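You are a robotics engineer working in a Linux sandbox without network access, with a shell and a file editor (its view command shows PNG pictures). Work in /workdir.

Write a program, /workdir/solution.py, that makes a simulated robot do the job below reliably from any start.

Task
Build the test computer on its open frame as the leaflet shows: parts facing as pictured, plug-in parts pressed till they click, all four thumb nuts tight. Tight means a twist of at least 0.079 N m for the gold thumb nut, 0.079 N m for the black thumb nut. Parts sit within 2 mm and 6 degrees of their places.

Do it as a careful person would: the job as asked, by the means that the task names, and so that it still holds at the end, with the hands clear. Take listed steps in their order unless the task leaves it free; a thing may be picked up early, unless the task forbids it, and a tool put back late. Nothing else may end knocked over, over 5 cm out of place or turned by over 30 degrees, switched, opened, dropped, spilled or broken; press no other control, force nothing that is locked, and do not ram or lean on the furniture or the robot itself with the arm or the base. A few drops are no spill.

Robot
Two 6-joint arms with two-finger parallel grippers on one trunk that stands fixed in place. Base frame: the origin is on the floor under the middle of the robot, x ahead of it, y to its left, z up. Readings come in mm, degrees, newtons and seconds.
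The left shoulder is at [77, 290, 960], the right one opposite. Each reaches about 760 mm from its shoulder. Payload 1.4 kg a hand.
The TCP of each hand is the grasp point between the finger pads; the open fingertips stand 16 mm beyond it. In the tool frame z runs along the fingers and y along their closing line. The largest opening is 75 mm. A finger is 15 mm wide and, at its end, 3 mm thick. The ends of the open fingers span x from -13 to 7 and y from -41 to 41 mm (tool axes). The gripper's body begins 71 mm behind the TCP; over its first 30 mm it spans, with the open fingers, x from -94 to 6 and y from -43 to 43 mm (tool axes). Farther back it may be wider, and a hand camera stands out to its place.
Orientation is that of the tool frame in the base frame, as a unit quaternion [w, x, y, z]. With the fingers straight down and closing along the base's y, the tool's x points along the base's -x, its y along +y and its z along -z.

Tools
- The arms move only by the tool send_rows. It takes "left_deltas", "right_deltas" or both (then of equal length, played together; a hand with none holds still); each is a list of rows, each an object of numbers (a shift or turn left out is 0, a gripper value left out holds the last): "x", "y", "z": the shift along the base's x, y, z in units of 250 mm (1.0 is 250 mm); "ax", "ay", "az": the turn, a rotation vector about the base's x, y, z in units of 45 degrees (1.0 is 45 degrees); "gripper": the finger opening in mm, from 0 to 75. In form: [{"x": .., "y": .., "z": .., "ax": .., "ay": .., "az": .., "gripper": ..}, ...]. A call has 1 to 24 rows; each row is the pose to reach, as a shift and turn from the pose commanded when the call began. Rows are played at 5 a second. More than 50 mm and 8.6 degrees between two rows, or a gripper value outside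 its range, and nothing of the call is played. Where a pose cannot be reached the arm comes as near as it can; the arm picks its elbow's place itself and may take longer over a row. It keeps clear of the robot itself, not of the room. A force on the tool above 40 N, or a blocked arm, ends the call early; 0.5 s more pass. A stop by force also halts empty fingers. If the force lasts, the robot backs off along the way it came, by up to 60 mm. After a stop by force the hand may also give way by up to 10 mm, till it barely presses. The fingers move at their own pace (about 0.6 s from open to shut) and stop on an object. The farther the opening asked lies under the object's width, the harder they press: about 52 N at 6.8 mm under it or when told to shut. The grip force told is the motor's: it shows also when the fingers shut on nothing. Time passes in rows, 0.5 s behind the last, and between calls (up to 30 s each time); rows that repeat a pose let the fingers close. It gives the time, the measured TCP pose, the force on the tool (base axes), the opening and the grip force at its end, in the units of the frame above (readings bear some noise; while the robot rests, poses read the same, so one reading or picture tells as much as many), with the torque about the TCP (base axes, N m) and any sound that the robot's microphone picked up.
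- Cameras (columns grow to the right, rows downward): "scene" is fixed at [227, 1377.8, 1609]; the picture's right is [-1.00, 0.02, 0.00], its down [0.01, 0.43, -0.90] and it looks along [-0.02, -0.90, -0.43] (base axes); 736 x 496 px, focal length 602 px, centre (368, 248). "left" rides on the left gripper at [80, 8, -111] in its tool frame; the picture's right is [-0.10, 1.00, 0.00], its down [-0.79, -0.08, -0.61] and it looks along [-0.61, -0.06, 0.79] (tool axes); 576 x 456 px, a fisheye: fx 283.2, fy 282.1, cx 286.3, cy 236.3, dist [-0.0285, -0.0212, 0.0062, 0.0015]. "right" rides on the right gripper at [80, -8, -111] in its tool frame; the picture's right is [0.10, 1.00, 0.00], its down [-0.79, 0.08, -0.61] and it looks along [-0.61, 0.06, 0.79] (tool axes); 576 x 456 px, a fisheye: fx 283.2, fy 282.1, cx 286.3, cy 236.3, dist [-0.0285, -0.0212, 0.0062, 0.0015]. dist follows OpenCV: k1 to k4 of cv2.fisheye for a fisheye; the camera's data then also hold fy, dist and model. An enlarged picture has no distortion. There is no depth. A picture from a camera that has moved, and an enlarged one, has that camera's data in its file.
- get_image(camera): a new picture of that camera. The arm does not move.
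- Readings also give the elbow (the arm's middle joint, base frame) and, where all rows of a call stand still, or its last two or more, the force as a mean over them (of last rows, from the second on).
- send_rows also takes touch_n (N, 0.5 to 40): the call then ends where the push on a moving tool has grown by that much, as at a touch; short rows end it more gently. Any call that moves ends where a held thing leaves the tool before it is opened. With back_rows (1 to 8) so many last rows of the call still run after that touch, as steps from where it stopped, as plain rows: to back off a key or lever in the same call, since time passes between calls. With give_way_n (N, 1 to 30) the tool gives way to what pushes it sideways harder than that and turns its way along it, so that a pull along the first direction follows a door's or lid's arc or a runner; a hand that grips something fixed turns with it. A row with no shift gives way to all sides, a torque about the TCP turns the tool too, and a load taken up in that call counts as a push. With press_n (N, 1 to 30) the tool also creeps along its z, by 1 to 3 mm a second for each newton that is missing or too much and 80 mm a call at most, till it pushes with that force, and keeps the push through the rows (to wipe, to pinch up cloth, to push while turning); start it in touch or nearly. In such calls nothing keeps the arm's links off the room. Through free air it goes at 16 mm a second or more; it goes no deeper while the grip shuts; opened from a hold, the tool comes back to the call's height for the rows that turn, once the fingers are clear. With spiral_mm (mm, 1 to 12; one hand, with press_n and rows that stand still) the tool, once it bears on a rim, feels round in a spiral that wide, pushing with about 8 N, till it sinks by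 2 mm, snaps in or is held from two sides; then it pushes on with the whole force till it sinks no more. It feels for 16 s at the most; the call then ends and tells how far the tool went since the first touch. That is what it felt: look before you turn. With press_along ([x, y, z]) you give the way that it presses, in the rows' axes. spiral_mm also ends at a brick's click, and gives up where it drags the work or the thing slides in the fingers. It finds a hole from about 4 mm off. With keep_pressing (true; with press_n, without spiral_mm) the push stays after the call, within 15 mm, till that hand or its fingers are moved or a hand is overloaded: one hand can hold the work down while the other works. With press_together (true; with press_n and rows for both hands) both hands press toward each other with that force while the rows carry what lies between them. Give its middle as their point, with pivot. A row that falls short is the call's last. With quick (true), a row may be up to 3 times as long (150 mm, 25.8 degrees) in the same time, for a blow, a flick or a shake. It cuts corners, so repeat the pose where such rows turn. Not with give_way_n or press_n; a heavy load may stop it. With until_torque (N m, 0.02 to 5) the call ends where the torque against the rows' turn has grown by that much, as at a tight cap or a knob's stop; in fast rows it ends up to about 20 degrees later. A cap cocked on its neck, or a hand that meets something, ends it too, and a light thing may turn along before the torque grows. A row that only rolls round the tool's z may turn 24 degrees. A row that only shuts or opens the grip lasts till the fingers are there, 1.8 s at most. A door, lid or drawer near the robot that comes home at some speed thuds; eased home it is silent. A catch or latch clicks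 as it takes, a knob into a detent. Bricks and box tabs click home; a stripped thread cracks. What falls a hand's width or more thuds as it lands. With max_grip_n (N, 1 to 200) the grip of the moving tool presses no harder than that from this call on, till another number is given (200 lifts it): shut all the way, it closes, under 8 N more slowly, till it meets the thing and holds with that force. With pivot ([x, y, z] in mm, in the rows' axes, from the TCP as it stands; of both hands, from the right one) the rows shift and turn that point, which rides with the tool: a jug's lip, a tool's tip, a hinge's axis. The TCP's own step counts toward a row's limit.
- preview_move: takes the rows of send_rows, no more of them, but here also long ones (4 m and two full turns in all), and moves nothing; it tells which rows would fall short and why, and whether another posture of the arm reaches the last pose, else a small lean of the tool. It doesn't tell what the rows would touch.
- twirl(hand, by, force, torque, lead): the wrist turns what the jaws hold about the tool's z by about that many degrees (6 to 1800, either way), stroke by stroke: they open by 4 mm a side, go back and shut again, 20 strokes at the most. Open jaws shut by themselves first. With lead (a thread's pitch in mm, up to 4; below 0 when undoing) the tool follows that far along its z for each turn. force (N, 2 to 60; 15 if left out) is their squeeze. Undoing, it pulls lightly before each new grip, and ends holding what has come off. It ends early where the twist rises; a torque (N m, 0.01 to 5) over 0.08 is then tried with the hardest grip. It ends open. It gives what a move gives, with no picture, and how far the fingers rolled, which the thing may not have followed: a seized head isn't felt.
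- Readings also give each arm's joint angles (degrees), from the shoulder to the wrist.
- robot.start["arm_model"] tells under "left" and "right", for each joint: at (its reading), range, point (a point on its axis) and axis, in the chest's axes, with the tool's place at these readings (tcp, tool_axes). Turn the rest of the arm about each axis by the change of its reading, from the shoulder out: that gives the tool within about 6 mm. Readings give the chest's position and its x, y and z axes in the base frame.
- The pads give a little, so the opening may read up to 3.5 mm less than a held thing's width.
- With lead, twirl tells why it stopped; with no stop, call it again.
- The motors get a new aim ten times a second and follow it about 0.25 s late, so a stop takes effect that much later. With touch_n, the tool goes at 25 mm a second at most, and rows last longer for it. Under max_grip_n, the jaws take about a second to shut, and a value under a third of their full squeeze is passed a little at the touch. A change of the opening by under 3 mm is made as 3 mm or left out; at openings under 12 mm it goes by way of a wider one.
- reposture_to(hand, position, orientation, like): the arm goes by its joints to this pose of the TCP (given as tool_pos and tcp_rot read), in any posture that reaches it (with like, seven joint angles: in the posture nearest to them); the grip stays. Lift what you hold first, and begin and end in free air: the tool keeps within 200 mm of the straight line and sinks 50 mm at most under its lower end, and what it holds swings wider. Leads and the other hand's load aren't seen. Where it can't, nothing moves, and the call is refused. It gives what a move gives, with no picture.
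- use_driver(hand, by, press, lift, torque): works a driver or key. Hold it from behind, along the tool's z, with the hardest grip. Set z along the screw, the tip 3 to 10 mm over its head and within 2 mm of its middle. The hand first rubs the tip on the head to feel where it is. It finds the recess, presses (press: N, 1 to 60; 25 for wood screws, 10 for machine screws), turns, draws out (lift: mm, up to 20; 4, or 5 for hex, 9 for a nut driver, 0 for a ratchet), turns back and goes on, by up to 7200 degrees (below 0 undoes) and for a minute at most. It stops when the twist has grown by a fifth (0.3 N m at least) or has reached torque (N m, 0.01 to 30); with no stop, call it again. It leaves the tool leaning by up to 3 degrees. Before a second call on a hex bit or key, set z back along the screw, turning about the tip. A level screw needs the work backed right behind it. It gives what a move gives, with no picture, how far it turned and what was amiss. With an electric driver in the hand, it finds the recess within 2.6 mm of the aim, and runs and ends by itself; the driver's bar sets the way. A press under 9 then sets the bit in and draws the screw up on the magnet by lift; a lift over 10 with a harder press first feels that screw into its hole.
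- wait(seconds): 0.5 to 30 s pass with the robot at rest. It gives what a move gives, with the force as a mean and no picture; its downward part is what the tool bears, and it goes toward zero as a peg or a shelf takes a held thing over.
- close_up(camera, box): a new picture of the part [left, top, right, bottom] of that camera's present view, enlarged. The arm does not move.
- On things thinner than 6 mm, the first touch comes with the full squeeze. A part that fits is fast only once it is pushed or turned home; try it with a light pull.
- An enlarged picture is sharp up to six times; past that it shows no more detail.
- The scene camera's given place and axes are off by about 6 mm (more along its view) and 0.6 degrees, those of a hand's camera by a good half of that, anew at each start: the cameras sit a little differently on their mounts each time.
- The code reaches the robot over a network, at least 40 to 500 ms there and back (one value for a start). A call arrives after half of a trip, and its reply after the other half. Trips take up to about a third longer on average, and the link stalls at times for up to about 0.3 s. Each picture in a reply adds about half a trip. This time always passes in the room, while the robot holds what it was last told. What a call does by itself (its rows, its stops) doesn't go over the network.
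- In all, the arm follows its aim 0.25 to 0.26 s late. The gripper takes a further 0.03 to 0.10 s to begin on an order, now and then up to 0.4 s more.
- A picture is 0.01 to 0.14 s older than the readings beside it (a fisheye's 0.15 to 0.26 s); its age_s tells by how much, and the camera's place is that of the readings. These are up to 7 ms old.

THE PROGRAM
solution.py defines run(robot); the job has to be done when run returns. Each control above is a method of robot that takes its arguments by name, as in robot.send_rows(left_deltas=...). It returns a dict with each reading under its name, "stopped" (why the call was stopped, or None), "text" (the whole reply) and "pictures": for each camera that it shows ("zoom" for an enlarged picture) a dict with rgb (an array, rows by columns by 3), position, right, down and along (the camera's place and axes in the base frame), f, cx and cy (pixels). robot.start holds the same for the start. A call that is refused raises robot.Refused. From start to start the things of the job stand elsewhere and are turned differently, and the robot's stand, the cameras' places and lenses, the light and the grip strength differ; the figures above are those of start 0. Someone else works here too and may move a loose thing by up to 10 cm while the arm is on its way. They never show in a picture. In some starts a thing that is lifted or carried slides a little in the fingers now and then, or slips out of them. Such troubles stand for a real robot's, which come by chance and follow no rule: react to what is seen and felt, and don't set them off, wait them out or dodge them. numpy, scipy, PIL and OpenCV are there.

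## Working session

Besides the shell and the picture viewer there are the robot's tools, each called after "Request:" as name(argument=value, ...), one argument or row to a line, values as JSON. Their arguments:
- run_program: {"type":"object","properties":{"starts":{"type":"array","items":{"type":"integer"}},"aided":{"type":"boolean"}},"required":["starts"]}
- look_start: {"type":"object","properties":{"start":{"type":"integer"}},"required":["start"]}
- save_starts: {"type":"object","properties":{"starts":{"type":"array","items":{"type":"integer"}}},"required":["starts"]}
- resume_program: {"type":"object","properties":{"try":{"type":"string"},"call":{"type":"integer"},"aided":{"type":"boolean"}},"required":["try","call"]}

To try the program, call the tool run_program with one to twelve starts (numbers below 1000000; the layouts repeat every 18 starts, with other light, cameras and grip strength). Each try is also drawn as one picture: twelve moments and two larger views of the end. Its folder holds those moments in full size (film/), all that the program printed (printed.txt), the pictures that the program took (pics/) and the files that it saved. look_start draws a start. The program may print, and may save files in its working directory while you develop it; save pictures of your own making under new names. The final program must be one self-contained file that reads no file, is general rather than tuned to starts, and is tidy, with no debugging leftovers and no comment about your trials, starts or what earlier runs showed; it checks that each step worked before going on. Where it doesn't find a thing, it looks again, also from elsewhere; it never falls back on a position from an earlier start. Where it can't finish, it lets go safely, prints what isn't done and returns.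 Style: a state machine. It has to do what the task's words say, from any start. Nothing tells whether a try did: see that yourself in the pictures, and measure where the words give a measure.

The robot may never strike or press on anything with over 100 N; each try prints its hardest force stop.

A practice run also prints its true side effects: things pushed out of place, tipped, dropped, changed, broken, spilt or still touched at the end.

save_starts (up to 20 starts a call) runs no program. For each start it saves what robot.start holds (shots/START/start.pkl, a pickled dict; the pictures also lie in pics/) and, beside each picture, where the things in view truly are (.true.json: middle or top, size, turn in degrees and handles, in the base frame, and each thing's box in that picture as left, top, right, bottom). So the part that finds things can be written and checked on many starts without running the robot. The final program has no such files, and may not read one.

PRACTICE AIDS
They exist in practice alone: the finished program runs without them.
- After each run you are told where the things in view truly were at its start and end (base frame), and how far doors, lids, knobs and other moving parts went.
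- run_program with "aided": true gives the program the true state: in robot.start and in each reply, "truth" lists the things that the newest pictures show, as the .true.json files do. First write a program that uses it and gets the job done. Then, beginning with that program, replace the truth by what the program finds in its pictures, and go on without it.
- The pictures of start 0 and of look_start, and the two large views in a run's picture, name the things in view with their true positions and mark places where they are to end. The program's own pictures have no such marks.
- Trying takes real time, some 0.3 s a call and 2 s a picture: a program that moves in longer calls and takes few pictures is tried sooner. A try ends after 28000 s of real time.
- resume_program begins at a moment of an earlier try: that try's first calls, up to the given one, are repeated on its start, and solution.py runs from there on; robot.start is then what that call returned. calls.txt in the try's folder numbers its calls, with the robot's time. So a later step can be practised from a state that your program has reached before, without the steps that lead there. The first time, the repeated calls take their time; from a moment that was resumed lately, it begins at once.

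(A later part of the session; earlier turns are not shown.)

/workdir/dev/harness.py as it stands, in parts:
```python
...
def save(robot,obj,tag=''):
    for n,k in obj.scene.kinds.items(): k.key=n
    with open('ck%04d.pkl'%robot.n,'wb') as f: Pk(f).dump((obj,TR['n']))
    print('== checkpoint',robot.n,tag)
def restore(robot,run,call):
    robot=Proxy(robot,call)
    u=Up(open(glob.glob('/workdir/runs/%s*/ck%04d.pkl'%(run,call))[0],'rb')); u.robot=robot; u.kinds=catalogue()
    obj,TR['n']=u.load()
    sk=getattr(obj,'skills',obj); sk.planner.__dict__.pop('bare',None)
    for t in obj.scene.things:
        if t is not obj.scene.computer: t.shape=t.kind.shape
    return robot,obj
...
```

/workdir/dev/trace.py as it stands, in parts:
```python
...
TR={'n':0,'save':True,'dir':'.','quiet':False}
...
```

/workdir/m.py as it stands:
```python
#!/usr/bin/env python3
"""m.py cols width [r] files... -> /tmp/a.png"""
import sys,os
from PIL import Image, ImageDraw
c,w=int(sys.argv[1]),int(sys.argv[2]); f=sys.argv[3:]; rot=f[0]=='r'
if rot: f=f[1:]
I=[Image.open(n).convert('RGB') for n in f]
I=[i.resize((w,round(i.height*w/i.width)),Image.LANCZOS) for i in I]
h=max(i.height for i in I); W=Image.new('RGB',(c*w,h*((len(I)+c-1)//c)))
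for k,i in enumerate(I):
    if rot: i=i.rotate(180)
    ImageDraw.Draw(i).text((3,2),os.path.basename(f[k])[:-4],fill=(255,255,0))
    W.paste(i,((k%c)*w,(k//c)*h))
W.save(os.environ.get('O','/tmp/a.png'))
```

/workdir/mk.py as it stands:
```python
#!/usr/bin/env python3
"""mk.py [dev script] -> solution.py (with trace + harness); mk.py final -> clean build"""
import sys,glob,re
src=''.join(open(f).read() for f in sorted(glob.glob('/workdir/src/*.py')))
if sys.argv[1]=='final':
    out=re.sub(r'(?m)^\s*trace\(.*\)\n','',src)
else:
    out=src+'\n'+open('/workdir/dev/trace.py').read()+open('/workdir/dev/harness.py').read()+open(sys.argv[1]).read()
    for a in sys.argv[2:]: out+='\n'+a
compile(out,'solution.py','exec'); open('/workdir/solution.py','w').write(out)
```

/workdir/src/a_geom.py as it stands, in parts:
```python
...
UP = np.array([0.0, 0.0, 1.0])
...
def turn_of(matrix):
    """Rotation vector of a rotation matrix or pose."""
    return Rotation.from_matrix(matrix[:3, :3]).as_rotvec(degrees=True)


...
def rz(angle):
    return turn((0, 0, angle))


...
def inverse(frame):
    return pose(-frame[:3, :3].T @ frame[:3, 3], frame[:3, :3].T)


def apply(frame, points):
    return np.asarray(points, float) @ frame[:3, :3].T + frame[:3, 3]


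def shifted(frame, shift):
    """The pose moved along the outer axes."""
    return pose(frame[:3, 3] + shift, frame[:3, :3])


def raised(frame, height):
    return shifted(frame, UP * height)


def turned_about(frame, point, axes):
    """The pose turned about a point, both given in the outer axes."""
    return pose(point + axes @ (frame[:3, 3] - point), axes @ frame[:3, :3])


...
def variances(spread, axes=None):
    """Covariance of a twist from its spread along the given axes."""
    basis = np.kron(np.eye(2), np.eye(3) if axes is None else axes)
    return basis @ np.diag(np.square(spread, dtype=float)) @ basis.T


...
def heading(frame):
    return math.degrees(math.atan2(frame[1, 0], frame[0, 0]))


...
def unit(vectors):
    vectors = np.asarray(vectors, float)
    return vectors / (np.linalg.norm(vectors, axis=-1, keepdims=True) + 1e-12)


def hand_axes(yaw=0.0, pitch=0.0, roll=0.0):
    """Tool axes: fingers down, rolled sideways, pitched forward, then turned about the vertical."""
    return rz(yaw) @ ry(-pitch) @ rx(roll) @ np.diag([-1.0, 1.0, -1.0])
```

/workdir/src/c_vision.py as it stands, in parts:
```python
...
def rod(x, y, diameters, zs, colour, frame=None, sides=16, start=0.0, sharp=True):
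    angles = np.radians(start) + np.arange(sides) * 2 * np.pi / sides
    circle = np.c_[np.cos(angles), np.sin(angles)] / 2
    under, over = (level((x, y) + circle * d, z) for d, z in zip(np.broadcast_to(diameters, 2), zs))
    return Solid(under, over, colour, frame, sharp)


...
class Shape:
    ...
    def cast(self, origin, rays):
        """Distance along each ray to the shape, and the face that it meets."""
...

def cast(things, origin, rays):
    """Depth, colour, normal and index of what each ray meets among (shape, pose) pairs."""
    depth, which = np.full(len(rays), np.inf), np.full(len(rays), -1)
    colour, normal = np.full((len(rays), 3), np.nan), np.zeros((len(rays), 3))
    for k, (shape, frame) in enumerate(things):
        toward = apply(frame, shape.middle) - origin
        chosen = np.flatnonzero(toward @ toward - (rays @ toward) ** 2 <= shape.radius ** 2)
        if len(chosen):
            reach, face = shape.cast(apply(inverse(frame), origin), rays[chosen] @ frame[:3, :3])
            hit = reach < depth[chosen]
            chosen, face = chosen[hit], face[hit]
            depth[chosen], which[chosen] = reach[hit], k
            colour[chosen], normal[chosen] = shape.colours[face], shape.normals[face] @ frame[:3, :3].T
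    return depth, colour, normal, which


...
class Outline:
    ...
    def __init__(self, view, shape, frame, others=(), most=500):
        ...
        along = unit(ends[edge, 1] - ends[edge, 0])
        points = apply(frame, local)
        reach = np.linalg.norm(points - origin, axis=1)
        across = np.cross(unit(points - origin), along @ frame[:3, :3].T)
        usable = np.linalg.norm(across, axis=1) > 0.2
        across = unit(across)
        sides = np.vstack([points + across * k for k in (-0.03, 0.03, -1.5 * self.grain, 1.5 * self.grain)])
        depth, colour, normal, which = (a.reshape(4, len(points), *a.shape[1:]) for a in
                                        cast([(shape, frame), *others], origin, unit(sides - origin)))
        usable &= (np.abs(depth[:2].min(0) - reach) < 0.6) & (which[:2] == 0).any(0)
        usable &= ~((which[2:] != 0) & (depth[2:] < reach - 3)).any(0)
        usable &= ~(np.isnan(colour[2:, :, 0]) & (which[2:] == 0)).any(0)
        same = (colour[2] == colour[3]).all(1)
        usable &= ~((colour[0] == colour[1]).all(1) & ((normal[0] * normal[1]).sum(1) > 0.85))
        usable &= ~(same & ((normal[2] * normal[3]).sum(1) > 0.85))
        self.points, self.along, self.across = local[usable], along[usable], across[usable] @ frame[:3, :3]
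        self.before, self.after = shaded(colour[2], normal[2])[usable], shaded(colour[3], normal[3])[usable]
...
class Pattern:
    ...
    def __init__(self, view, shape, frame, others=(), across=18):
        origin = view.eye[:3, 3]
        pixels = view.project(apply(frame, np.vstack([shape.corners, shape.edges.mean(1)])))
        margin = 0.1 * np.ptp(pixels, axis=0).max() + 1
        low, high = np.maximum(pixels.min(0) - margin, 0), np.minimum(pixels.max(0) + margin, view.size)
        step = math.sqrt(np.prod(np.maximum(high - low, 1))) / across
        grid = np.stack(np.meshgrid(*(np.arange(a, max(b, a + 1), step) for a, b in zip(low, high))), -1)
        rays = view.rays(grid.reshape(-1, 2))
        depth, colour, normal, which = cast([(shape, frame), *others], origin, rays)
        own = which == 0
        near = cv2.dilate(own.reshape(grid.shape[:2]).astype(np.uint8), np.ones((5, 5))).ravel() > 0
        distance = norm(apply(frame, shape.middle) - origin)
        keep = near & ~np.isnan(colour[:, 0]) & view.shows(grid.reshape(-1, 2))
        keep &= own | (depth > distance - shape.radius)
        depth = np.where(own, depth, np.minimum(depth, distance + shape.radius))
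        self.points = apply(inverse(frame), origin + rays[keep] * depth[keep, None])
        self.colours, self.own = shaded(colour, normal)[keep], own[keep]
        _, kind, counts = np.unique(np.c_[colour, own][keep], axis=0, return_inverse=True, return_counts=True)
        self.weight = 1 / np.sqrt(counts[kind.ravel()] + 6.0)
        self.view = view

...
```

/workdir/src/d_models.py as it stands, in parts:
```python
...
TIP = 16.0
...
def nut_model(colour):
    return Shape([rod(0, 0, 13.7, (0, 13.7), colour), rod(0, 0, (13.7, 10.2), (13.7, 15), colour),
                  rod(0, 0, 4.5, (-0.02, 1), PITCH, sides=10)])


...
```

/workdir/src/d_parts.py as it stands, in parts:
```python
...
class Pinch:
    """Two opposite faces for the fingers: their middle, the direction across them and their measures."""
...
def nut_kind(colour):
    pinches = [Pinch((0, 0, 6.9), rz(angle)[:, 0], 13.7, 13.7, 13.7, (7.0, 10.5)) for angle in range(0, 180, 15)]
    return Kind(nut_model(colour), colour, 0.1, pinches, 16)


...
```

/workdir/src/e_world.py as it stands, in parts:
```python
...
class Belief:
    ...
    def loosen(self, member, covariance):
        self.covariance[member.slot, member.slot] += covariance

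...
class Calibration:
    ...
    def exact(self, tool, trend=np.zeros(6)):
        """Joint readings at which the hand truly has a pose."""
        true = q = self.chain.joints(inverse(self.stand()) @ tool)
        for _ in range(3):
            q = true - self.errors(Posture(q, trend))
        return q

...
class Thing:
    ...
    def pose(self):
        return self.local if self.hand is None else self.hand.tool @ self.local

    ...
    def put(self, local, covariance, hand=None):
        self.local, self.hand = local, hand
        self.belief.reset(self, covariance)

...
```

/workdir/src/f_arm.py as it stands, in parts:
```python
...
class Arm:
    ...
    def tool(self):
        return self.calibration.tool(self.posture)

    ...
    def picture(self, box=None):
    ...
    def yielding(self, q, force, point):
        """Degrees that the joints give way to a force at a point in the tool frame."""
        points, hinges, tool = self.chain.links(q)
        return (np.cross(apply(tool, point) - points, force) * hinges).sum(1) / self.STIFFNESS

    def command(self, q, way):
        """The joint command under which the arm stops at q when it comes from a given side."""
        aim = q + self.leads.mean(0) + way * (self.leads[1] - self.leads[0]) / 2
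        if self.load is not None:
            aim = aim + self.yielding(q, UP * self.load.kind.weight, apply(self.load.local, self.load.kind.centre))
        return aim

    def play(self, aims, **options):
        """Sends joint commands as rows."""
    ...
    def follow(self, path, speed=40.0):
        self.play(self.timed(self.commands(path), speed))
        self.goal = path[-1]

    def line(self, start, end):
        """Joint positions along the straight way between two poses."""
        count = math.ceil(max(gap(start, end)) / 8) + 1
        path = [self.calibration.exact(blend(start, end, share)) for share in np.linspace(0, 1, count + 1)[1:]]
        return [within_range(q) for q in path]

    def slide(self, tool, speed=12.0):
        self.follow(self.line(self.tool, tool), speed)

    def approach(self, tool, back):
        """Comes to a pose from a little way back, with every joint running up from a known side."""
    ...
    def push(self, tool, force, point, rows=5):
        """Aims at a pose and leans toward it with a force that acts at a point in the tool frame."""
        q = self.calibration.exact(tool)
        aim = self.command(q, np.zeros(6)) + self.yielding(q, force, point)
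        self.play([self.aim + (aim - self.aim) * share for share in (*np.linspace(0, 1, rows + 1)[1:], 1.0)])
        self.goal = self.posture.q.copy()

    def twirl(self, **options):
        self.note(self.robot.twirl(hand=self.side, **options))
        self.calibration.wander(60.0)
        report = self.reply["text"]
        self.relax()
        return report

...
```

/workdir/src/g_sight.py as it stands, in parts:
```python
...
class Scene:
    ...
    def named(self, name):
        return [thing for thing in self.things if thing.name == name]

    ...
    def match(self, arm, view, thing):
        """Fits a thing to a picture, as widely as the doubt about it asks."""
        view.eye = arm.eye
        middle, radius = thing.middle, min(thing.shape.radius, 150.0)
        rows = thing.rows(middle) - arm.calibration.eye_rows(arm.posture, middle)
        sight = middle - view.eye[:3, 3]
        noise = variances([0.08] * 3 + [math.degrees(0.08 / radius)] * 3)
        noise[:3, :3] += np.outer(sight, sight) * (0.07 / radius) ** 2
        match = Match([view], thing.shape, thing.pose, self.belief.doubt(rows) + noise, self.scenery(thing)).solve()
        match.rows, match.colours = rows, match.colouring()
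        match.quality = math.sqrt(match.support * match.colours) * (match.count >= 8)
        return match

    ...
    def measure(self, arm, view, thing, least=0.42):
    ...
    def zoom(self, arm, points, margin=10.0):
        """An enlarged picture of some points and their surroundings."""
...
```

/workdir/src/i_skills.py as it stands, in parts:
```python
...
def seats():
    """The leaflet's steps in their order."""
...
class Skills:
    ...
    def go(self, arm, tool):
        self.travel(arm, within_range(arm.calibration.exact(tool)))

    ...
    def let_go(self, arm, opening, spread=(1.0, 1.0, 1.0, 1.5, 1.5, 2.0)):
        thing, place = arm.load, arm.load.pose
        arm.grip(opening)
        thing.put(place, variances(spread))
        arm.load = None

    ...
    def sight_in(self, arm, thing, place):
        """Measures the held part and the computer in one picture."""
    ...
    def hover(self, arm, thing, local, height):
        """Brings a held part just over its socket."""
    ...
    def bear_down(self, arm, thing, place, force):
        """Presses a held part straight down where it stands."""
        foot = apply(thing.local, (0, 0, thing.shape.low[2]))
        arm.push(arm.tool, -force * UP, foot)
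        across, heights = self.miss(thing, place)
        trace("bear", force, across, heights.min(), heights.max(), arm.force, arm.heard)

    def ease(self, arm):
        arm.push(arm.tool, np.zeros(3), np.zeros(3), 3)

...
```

View /tmp/a.png

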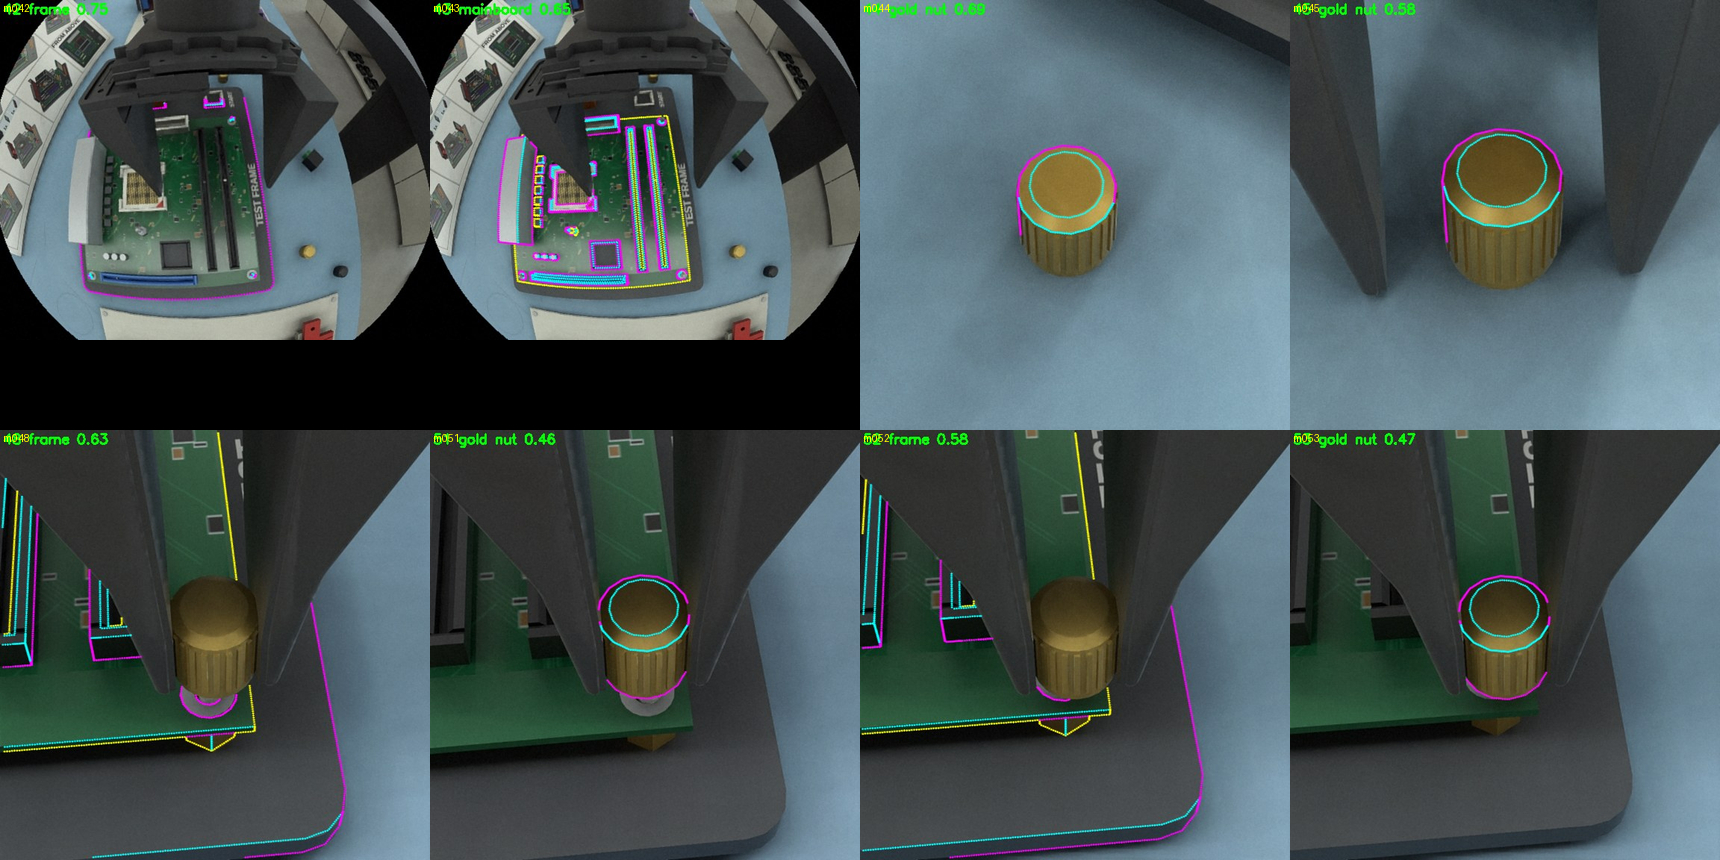

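```bash
cd /workdir && ls runs/026_start10/film runs/026_start10/pics | tr '\n' ' '
```

```text
runs/026_start10/film: 00_0s.png 01_14s.png 02_27s.png 03_40s.png 04_52s.png 05_64s.png 06_85s.png 07_97s.png 08_111s.png 09_125s.png 10_141s.png 11_193s.png  runs/026_start10/pics: 105_left.json 105_left.png 108_zoom.json 108_zoom.png 113_zoom.json 113_zoom.png 119_zoom.json 119_zoom.png 122_zoom.json 122_zoom.png 124_zoom.json 124_zoom.png 128_zoom.json 128_zoom.png 132_zoom.json 132_zoom.png 
```

View /workdir/runs/026_start10/film.png

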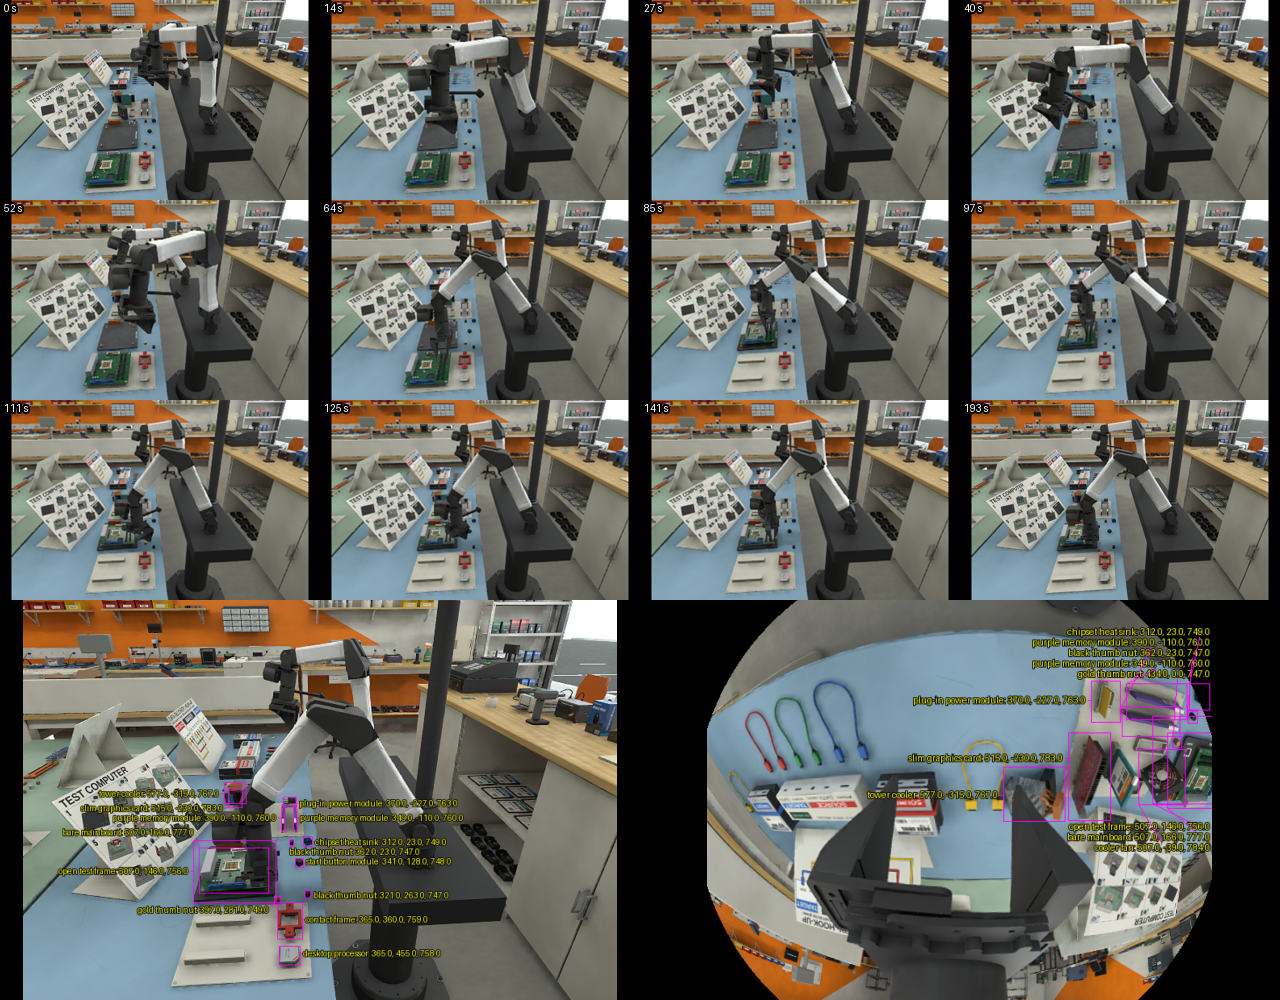

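```bash
cd /workdir && python3 - <<'E'
p='src/c_vision.py'; s=open(p).read()
s=s.replace('''def cast(things, origin, rays):
    """Depth, colour, normal and index of what each ray meets among (shape, pose) pairs."""''','''def cast(things, origin, rays, favour=0.0):
    """Depth, colour, normal and index of what each ray meets among (shape, pose) pairs. The first wins close calls."""''')
s=s.replace("            hit = reach < depth[chosen]\n","            hit = reach < depth[chosen] - favour * (which[chosen] == 0)\n")
s=s.replace("cast([(shape, frame), *others], origin, unit(sides - origin)))","cast([(shape, frame), *others], origin, unit(sides - origin), 3.0))")
s=s.replace("cast([(shape, frame), *others], origin, rays)","cast([(shape, frame), *others], origin, rays, 3.0)")
open(p,'w').write(s)
E
cat >> dev/harness.py <<'E'
def rel(K,thing,local):
    d=inverse(K.scene.computer.pose@local)@thing.pose; return 'rel %s %s'%(d[:3,3].round(2),turn_of(d).round(1))
def snap(K,A,points,margin=20):
    v=K.scene.zoom(A,points,margin); TR['n']+=1; cv2.imwrite('m%03d.jpg'%TR['n'],np.clip(v.rgb,0,255).astype(np.uint8)[::-1,::-1,::-1]); print('snap',TR['n'])
E
cat > dev/y4.py <<'E'
def run(robot):
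    robot,K=restore(robot,'026_start10',106); S=K.scene; A=S.arms[0]; thing=A.load; SE=seats(); seat=SE[1]
    local=seat.local@pose(axes=rz(heading(inverse(S.computer.pose)@thing.pose))); P=lambda: S.computer.pose@local
    print(A.posture.q); foot=apply(thing.local,(0,0,0))
    for f in (6,10):
        K.bear_down(A,thing,P(),f)
    TR['quiet']=True
    K.sight_in(A,thing,P()); print(rel(K,thing,local))
    def roll(by,force):
        t0=A.tool; c=P()[:3,3]; n=int(abs(by)/7)+1; aims=[]; way=A.posture.trend; last=A.posture.q
        for k in range(1,n+1):
            q=A.calibration.exact(turned_about(t0,c,rz(by*k/n))); way=np.clip(way+(q-last)/.1,-1,1); last=q
            aims.append(A.command(q,way)+A.yielding(q,-force*UP,foot))
        A.play(aims+aims[-1:]); A.goal=q
    for k in range(3):
        if A.posture.q[5]<-70: break
        roll(-45,6); K.sight_in(A,thing,P()); print(TR['n'],rel(K,thing,local),A.force,A.reply['left_moment'],A.posture.q[5],A.heard)
    K.ease(A); K.let_go(A,24); K.sight_in(A,thing,P()); print(TR['n'],rel(K,thing,local)); save(robot,K)
E
./mk.py dev/y4.py
```

```text
(no output)
```

Request:
resume_program(
  try="026_start10",
  call=106,
)

```text
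start 10: the program ran to its end; ended at 148 s after 6 calls; force stops 0; side effects: none; picture: runs/027_start10/film.png
truly, at the start (base frame, mm): open test frame middle [507.0, 146.0, 756.0], turned -88.0 degrees; bare mainboard middle [515.0, 395.0, 776.0], turned -90.0 degrees; desktop processor middle [365.0, 455.0, 758.0], turned -90.0 degrees; contact frame middle [365.0, 360.0, 759.0], turned -90.0 degrees; gold thumb nut middle [434.0, 0.0, 747.0], turned -12.0 degrees; black thumb nut middle [321.0, 263.0, 747.0], turned -99.0 degrees; purple memory module middle [349.0, -110.0, 760.0], turned -90.0 degrees; gold thumb nut middle [364.0, 230.0, 747.0], turned -158.0 degrees; black thumb nut middle [362.0, 23.0, 747.0], turned 85.0 degrees; purple memory module middle [390.0, -110.0, 760.0], turned -90.0 degrees; chipset heat sink middle [312.0, 23.0, 749.0], turned -159.0 degrees; start button module middle [341.0, 128.0, 748.0], turned -52.0 degrees; plug-in power module middle [370.0, -227.0, 763.0], turned -90.0 degrees; tower cooler middle [577.0, -315.0, 767.0], turned 15.0 degrees; cooler fan middle [507.0, -39.0, 784.0], turned -54.0 degrees; slim graphics card middle [515.0, -230.0, 783.0], turned -90.0 degrees
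truly, at the end (base frame, mm): open test frame middle [507.0, 146.0, 756.0], turned -88.0 degrees; bare mainboard middle [507.0, 166.0, 777.0], turned -88.0 degrees; desktop processor middle [365.0, 455.0, 758.0], turned -90.0 degrees; contact frame middle [365.0, 360.0, 759.0], turned -90.0 degrees; gold thumb nut middle [434.0, 0.0, 747.0], turned -12.0 degrees; black thumb nut middle [321.0, 263.0, 747.0], turned -99.0 degrees; purple memory module middle [349.0, -110.0, 760.0], turned -90.0 degrees; gold thumb nut middle [406.0, 283.0, 749.0], turned -44.0 degrees; black thumb nut middle [362.0, 23.0, 747.0], turned 85.0 degrees; purple memory module middle [390.0, -110.0, 760.0], turned -90.0 degrees; chipset heat sink middle [312.0, 23.0, 749.0], turned -159.0 degrees; start button module middle [341.0, 128.0, 748.0], turned -52.0 degrees; plug-in power module middle [370.0, -227.0, 763.0], turned -90.0 degrees; tower cooler middle [577.0, -315.0, 767.0], turned 15.0 degrees; cooler fan middle [507.0, -39.0, 784.0], turned -54.0 degrees; slim graphics card middle [515.0, -230.0, 783.0], turned -90.0 degrees
[ 16.36  37.32 101.19  43.1   91.45 -73.93]
bear 6 [ 1.02 -1.41] 4.33 4.33 [-1.  -0.6  4.6] 
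bear 10 [ 1.68 -1.42] 4.26 4.26 [-0.1  1.   8.2] 
rel [ 1.11 -1.53  4.45] [-0.3 -0.6 -0.1]
57 rel [ 0.87 -2.37  5.33] [-0.5 -0.5  0. ]
== checkpoint 112
```

```bash
cd /workdir && cat > dev/y4.py <<'E'
def run(robot):
    robot,K=restore(robot,'026_start10',103); S=K.scene; A,B=S.arms; thing=A.load; SE=seats(); seat=SE[1]
    local=seat.local@pose(axes=rz(heading(inverse(S.computer.pose)@thing.pose))); P=lambda: S.computer.pose@local
    TR['quiet']=True
    c=P()[:3,3]; K.go(B,pose(c+(-70,-105,35),hand_axes(56,40)))
    def side(): snap(K,B,[c+(0,0,8)],16)
    S.measure(B,S.picture(B),S.computer); side()
    for dx,dy in ((0,0),(-1.,1.),(-1.,1.)):
        A.approach(shifted(P(),(dx,dy,8.5))@inverse(thing.local),10*UP); A.slide(shifted(P(),(dx,dy,1))@inverse(thing.local),2.5)
        A.push(A.tool,-6*UP,apply(thing.local,(0,0,0))); K.sight_in(A,thing,P()); print(TR['n'],rel(K,thing,local),A.force,A.heard); side()
        K.ease(A); A.slide(raised(P(),12)@inverse(thing.local),3)
E
./mk.py dev/y4.py
```

```text
(no output)
```

Request:
resume_program(
  try="026_start10",
  call=103,
)

```text
start 10: the program ran to its end; ended at 176 s after 24 calls; force stops 0; side effects: wpc board nut1 is still touched; picture: runs/028_start10/film.png
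truly, at the start (base frame, mm): open test frame middle [507.0, 146.0, 756.0], turned -88.0 degrees; bare mainboard middle [515.0, 395.0, 776.0], turned -90.0 degrees; desktop processor middle [365.0, 455.0, 758.0], turned -90.0 degrees; contact frame middle [365.0, 360.0, 759.0], turned -90.0 degrees; gold thumb nut middle [434.0, 0.0, 747.0], turned -12.0 degrees; black thumb nut middle [321.0, 263.0, 747.0], turned -99.0 degrees; purple memory module middle [349.0, -110.0, 760.0], turned -90.0 degrees; gold thumb nut middle [364.0, 230.0, 747.0], turned -158.0 degrees; black thumb nut middle [362.0, 23.0, 747.0], turned 85.0 degrees; purple memory module middle [390.0, -110.0, 760.0], turned -90.0 degrees; chipset heat sink middle [312.0, 23.0, 749.0], turned -159.0 degrees; start button module middle [341.0, 128.0, 748.0], turned -52.0 degrees; plug-in power module middle [370.0, -227.0, 763.0], turned -90.0 degrees; tower cooler middle [577.0, -315.0, 767.0], turned 15.0 degrees; cooler fan middle [507.0, -39.0, 784.0], turned -54.0 degrees; slim graphics card middle [515.0, -230.0, 783.0], turned -90.0 degrees
truly, at the end (base frame, mm): open test frame middle [507.0, 146.0, 756.0], turned -88.0 degrees; bare mainboard middle [507.0, 166.0, 777.0], turned -88.0 degrees; desktop processor middle [365.0, 455.0, 758.0], turned -90.0 degrees; contact frame middle [365.0, 360.0, 759.0], turned -90.0 degrees; gold thumb nut middle [434.0, 0.0, 747.0], turned -12.0 degrees; black thumb nut middle [321.0, 263.0, 747.0], turned -99.0 degrees; purple memory module middle [349.0, -110.0, 760.0], turned -90.0 degrees; gold thumb nut middle [426.0, 243.0, 785.0], turned 76.0 degrees; black thumb nut middle [362.0, 23.0, 747.0], turned 85.0 degrees; purple memory module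 middle [390.0, -110.0, 760.0], turned -90.0 degrees; chipset heat sink middle [312.0, 23.0, 749.0], turned -159.0 degrees; start button module middle [341.0, 128.0, 748.0], turned -52.0 degrees; plug-in power module middle [370.0, -227.0, 763.0], turned -90.0 degrees; tower cooler middle [577.0, -315.0, 767.0], turned 15.0 degrees; cooler fan middle [507.0, -39.0, 784.0], turned -54.0 degrees; slim graphics card middle [515.0, -230.0, 783.0], turned -90.0 degrees
snap 53
55 rel [ 0.06 -0.15  4.53] [ 0.1 -0.3 -0. ] [-0.2 -0.4  5.5] 
snap 56
58 rel [ 0.89 -2.02  4.55] [ 0.1 -0.1  0.1] [ 0.2 -0.3  6.6] 
snap 59
61 rel [ 1.72 -0.85  4.61] [ 0.  -0.6 -0.1] [-0.2  0.1  3.2] 
snap 62
```

```bash
cd /workdir && ./m.py 4 430 runs/028_start10/m0{53,56,59,62,55,58,61}.jpg runs/027_start10/m057.jpg
```

```text
(no output)
```

View /tmp/a.png

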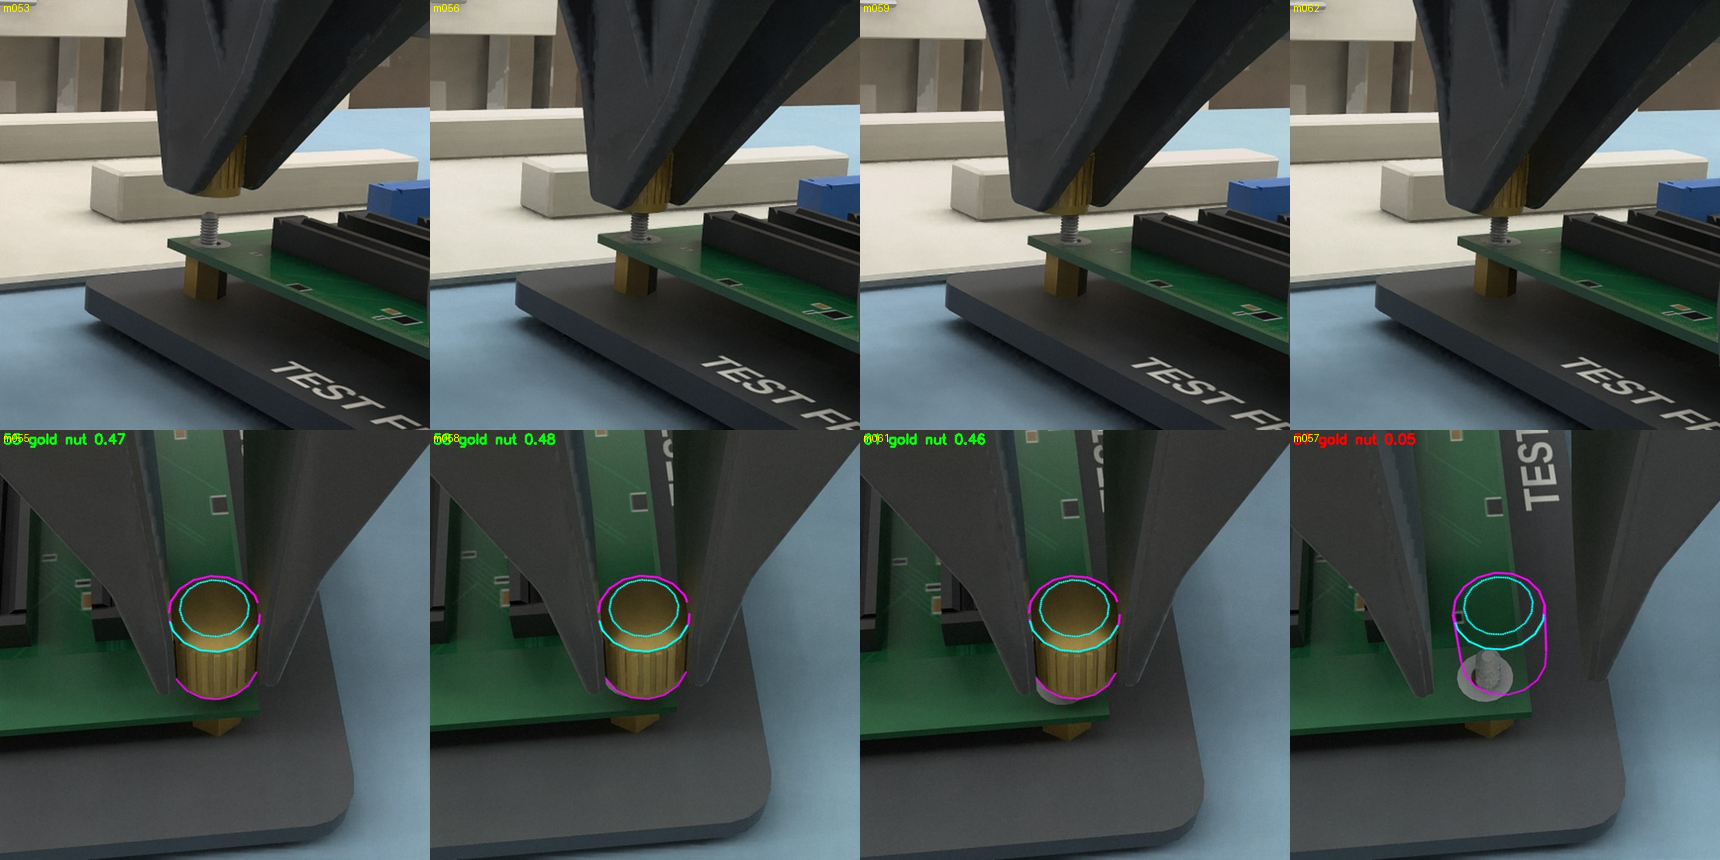

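```bash
cd /workdir && cat > dev/y4.py <<'E'
def run(robot):
    robot,K=restore(robot,'026_start10',103); S=K.scene; A,B=S.arms; thing=A.load; SE=seats(); seat=SE[1]
    local=seat.local@pose(axes=rz(heading(inverse(S.computer.pose)@thing.pose)+175)); P=lambda: S.computer.pose@local
    foot=apply(thing.local,(0,0,0))
    TR['quiet']=True
    K.hover(A,thing,local,7.5); print(rel(K,thing,local),A.posture.q)
    A.slide(raised(P(),2)@inverse(thing.local),2.5); A.push(A.tool,-5*UP,foot); K.sight_in(A,thing,P()); print(TR['n'],rel(K,thing,local),A.force,A.heard); save(robot,K)
    def roll(by,force):
        t0=shifted(A.tool,(P()[:3,3]-thing.pose[:3,3])*(1,1,0)); c=P()[:3,3]; n=int(abs(by)/7)+1; aims=[]; way=A.posture.trend; last=A.calibration.exact(t0)
        for k in range(1,n+1):
            q=A.calibration.exact(turned_about(t0,c,rz(by*k/n))); way=np.clip(way+(q-last)/.1,-1,1); last=q
            aims.append(A.command(q,way)+A.yielding(q,-force*UP,foot))
        A.play(aims+aims[-1:]); A.goal=q
    for k in range(7):
        roll(-30,5); K.sight_in(A,thing,P()); print(TR['n'],rel(K,thing,local),A.force,A.reply['left_moment'],A.posture.q[5].round(),A.heard)
    save(robot,K)
    K.ease(A); K.let_go(A,24); K.sight_in(A,thing,P()); print(TR['n'],rel(K,thing,local)); save(robot,K)
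E
./mk.py dev/y4.py
```

```text
(no output)
```

Request:
resume_program(
  try="026_start10",
  call=103,
)

```text
start 10: the program ran to its end; ended at 186 s after 31 calls; force stops 0; side effects: none; picture: runs/029_start10/film.png
truly, at the start (base frame, mm): open test frame middle [507.0, 146.0, 756.0], turned -88.0 degrees; bare mainboard middle [515.0, 395.0, 776.0], turned -90.0 degrees; desktop processor middle [365.0, 455.0, 758.0], turned -90.0 degrees; contact frame middle [365.0, 360.0, 759.0], turned -90.0 degrees; gold thumb nut middle [434.0, 0.0, 747.0], turned -12.0 degrees; black thumb nut middle [321.0, 263.0, 747.0], turned -99.0 degrees; purple memory module middle [349.0, -110.0, 760.0], turned -90.0 degrees; gold thumb nut middle [364.0, 230.0, 747.0], turned -158.0 degrees; black thumb nut middle [362.0, 23.0, 747.0], turned 85.0 degrees; purple memory module middle [390.0, -110.0, 760.0], turned -90.0 degrees; chipset heat sink middle [312.0, 23.0, 749.0], turned -159.0 degrees; start button module middle [341.0, 128.0, 748.0], turned -52.0 degrees; plug-in power module middle [370.0, -227.0, 763.0], turned -90.0 degrees; tower cooler middle [577.0, -315.0, 767.0], turned 15.0 degrees; cooler fan middle [507.0, -39.0, 784.0], turned -54.0 degrees; slim graphics card middle [515.0, -230.0, 783.0], turned -90.0 degrees
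truly, at the end (base frame, mm): open test frame middle [507.0, 146.0, 756.0], turned -88.0 degrees; bare mainboard middle [507.0, 166.0, 777.0], turned -88.0 degrees; desktop processor middle [365.0, 455.0, 758.0], turned -90.0 degrees; contact frame middle [365.0, 360.0, 759.0], turned -90.0 degrees; gold thumb nut middle [434.0, 0.0, 747.0], turned -12.0 degrees; black thumb nut middle [321.0, 263.0, 747.0], turned -99.0 degrees; purple memory module middle [349.0, -110.0, 760.0], turned -90.0 degrees; gold thumb nut middle [426.0, 241.0, 774.0], turned 44.0 degrees; black thumb nut middle [362.0, 23.0, 747.0], turned 85.0 degrees; purple memory module middle [390.0, -110.0, 760.0], turned -90.0 degrees; chipset heat sink middle [312.0, 23.0, 749.0], turned -159.0 degrees; start button module middle [341.0, 128.0, 748.0], turned -52.0 degrees; plug-in power module middle [370.0, -227.0, 763.0], turned -90.0 degrees; tower cooler middle [577.0, -315.0, 767.0], turned 15.0 degrees; cooler fan middle [507.0, -39.0, 784.0], turned -54.0 degrees; slim graphics card middle [515.0, -230.0, 783.0], turned -90.0 degrees
rel [-0.52  0.04  7.77] [-0.1  0.1 -0. ] [  3.65  34.51 105.38  41.43  91.44  88.07]
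59 rel [-0.94  0.08  6.31] [ 0.   0.3 -0.1] [0.1 1.7 4.7] 
== checkpoint 117 
61 rel [-0.73  0.55  5.19] [  0.3   0.6 -30.1] [-1.   0.1  5.1] [0.01, 0.01, 0.03] 59.0 
63 rel [0.12 0.99 4.82] [  0.8   0.9 -59.6] [0.  0.3 5.2] [-0.03, -0.04, 0.01] 31.0 
65 rel [ 0.97 -0.54  1.7 ] [  0.8   0.5 -89.2] [ 0.2 -0.1  2.4] [-0.01, 0.01, 0.04] 5.0 
67 rel [ 0.26 -0.87  1.72] [   0.9    0.2 -118.9] [0.8 0.3 2.1] [-0.01, -0.04, 0.02] -22.0 
69 rel [-0.43 -0.83  1.73] [   1.     0.2 -148.8] [ 1.3 -0.6  4.6] [0.05, 0.04, 0.02] -49.0 
71 rel [-0.97 -0.42  2.04] [   0.8    0.  -178.7] [ 0.1 -0.5  4.7] [0.0, -0.01, 0.02] -77.0 
73 rel [-1.24  0.13  2.02] [ -1.1   0.  151.4] [ 0.8 -0.5  3.2] [0.01, 0.1, 0.03] -108.0 
== checkpoint 131 
75 rel [-0.73  0.26  2.63] [ -1.3   0.3 151. ]
== checkpoint 134
```

```bash
cd /workdir && ./m.py 4 430 runs/029_start10/m0{59,61,63,65,67,71,73,75}.jpg
```

```text
(no output)
```

View /tmp/a.png

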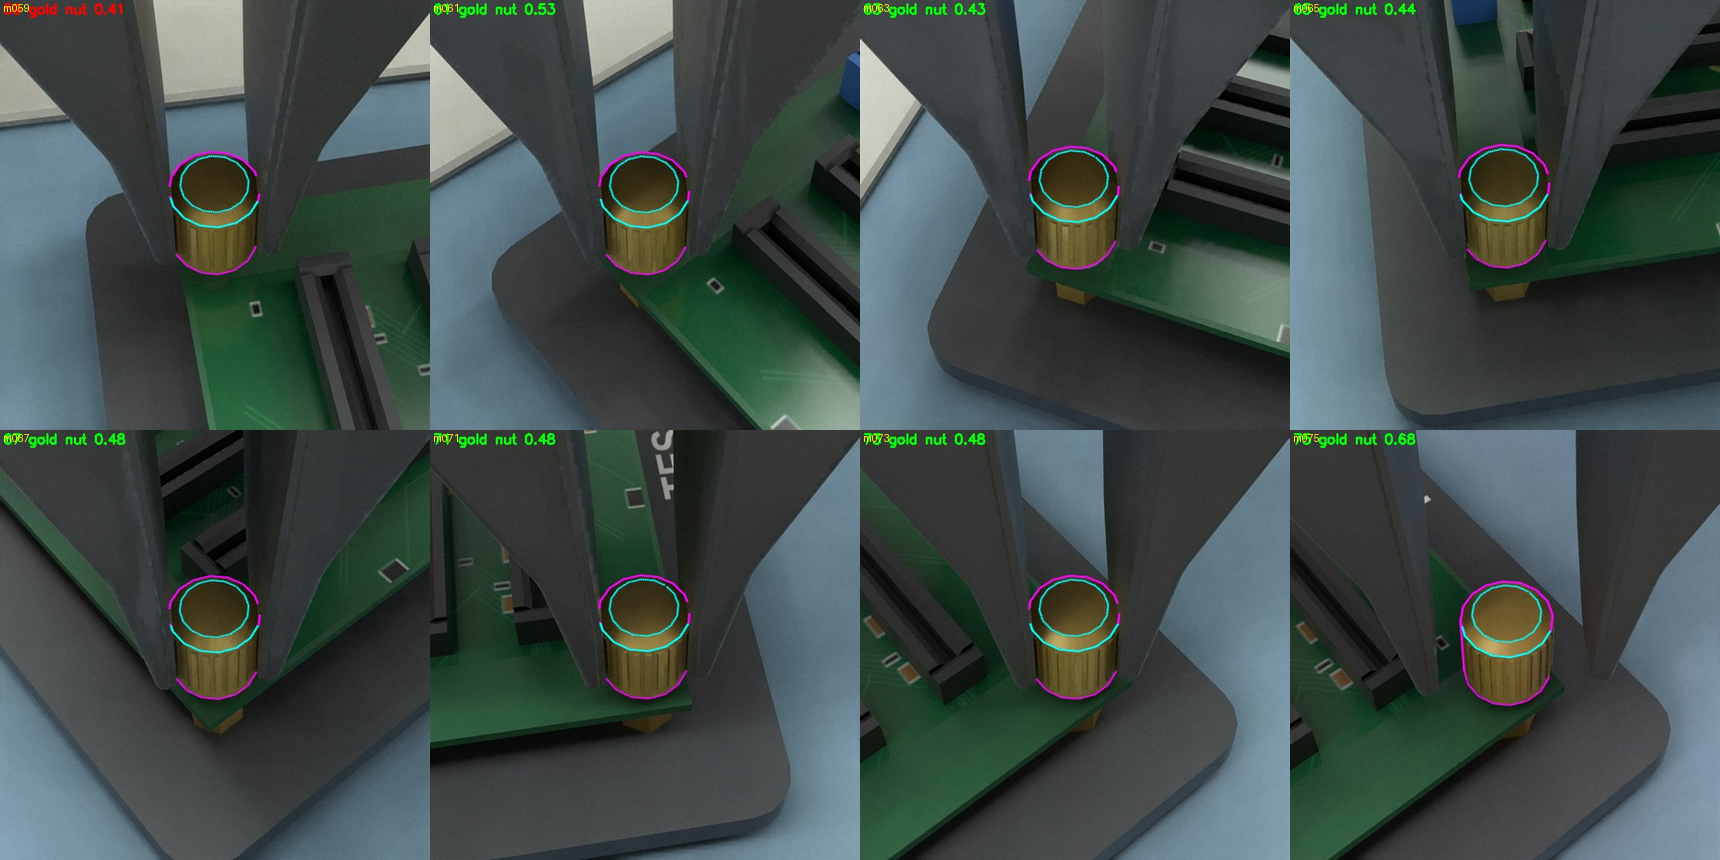

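```bash
cd /workdir && python3 - <<'E'
p='src/d_models.py'; s=open(p).read()
s=s.replace("rod(0, 0, 13.7, (0, 13.7), colour), rod(0, 0, (13.7, 10.2), (13.7, 15), colour),","rod(0, 0, 13.55, (0, 13.55), colour), rod(0, 0, (13.55, 10.1), (13.55, 14.85), colour),")
open(p,'w').write(s)
p='src/d_parts.py'; s=open(p).read()
s=s.replace("Pinch((0, 0, 6.9), rz(angle)[:, 0], 13.7, 13.7, 13.7, (7.0, 10.5))","Pinch((0, 0, 6.8), rz(angle)[:, 0], 13.5, 13.5, 13.5, (7.0, 10.0))")
open(p,'w').write(s)
p='src/g_sight.py'; s=open(p).read()
s=s.replace("(0.07 / radius) ** 2","(0.14 / radius) ** 2")
open(p,'w').write(s)
E
cat > dev/y4.py <<'E'
def run(robot):
    robot,K=restore(robot,'029_start10',134); S=K.scene; A,B=S.arms; thing=min(S.named('gold nut'),key=lambda t:-t.pose[2,3]); SE=seats(); seat=SE[1]
    local=seat.local; P=lambda: S.computer.pose@local
    thing.put(raised(P(),3.5),variances((.3,.3,1,.5,.5,5)))
    def centre(q6,h):
        p=P()[:3,3]; az=math.degrees(math.atan2(p[1]-300,p[0]-60))
        return pose(p+UP*(h+TIP),hand_axes(az+q6))
    A.slide(centre(-90,25)); A.follow(A.line(A.tool,centre(0,25))+A.line(centre(0,25),centre(90,25))); K.sight_in(A,thing,P()); print(rel(K,thing,local))
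    A.approach(centre(90,11.5),10*UP); A.approach(centre(90,11.5),10*UP);print((A.tool[:3,3]-P()[:3,3]).round(1)); save(robot,K)
    for k in range(3):
        t=time.time(); r=A.twirl(by=720,force=15,torque=0.12,lead=0.7); print([l for l in r.splitlines() if not l.startswith(('right','chest','left_e','left_tcp'))],time.time()-t)
        print((A.tool[:3,3]-P()[:3,3]).round(1)); S.belief.loosen(thing,variances((.1,.1,1.5,.1,.1,1))); K.sight_in(A,thing,P()); print(rel(K,thing,local))
        if 'stopped' in r: break
E
./mk.py dev/y4.py
```

```text
(no output)
```

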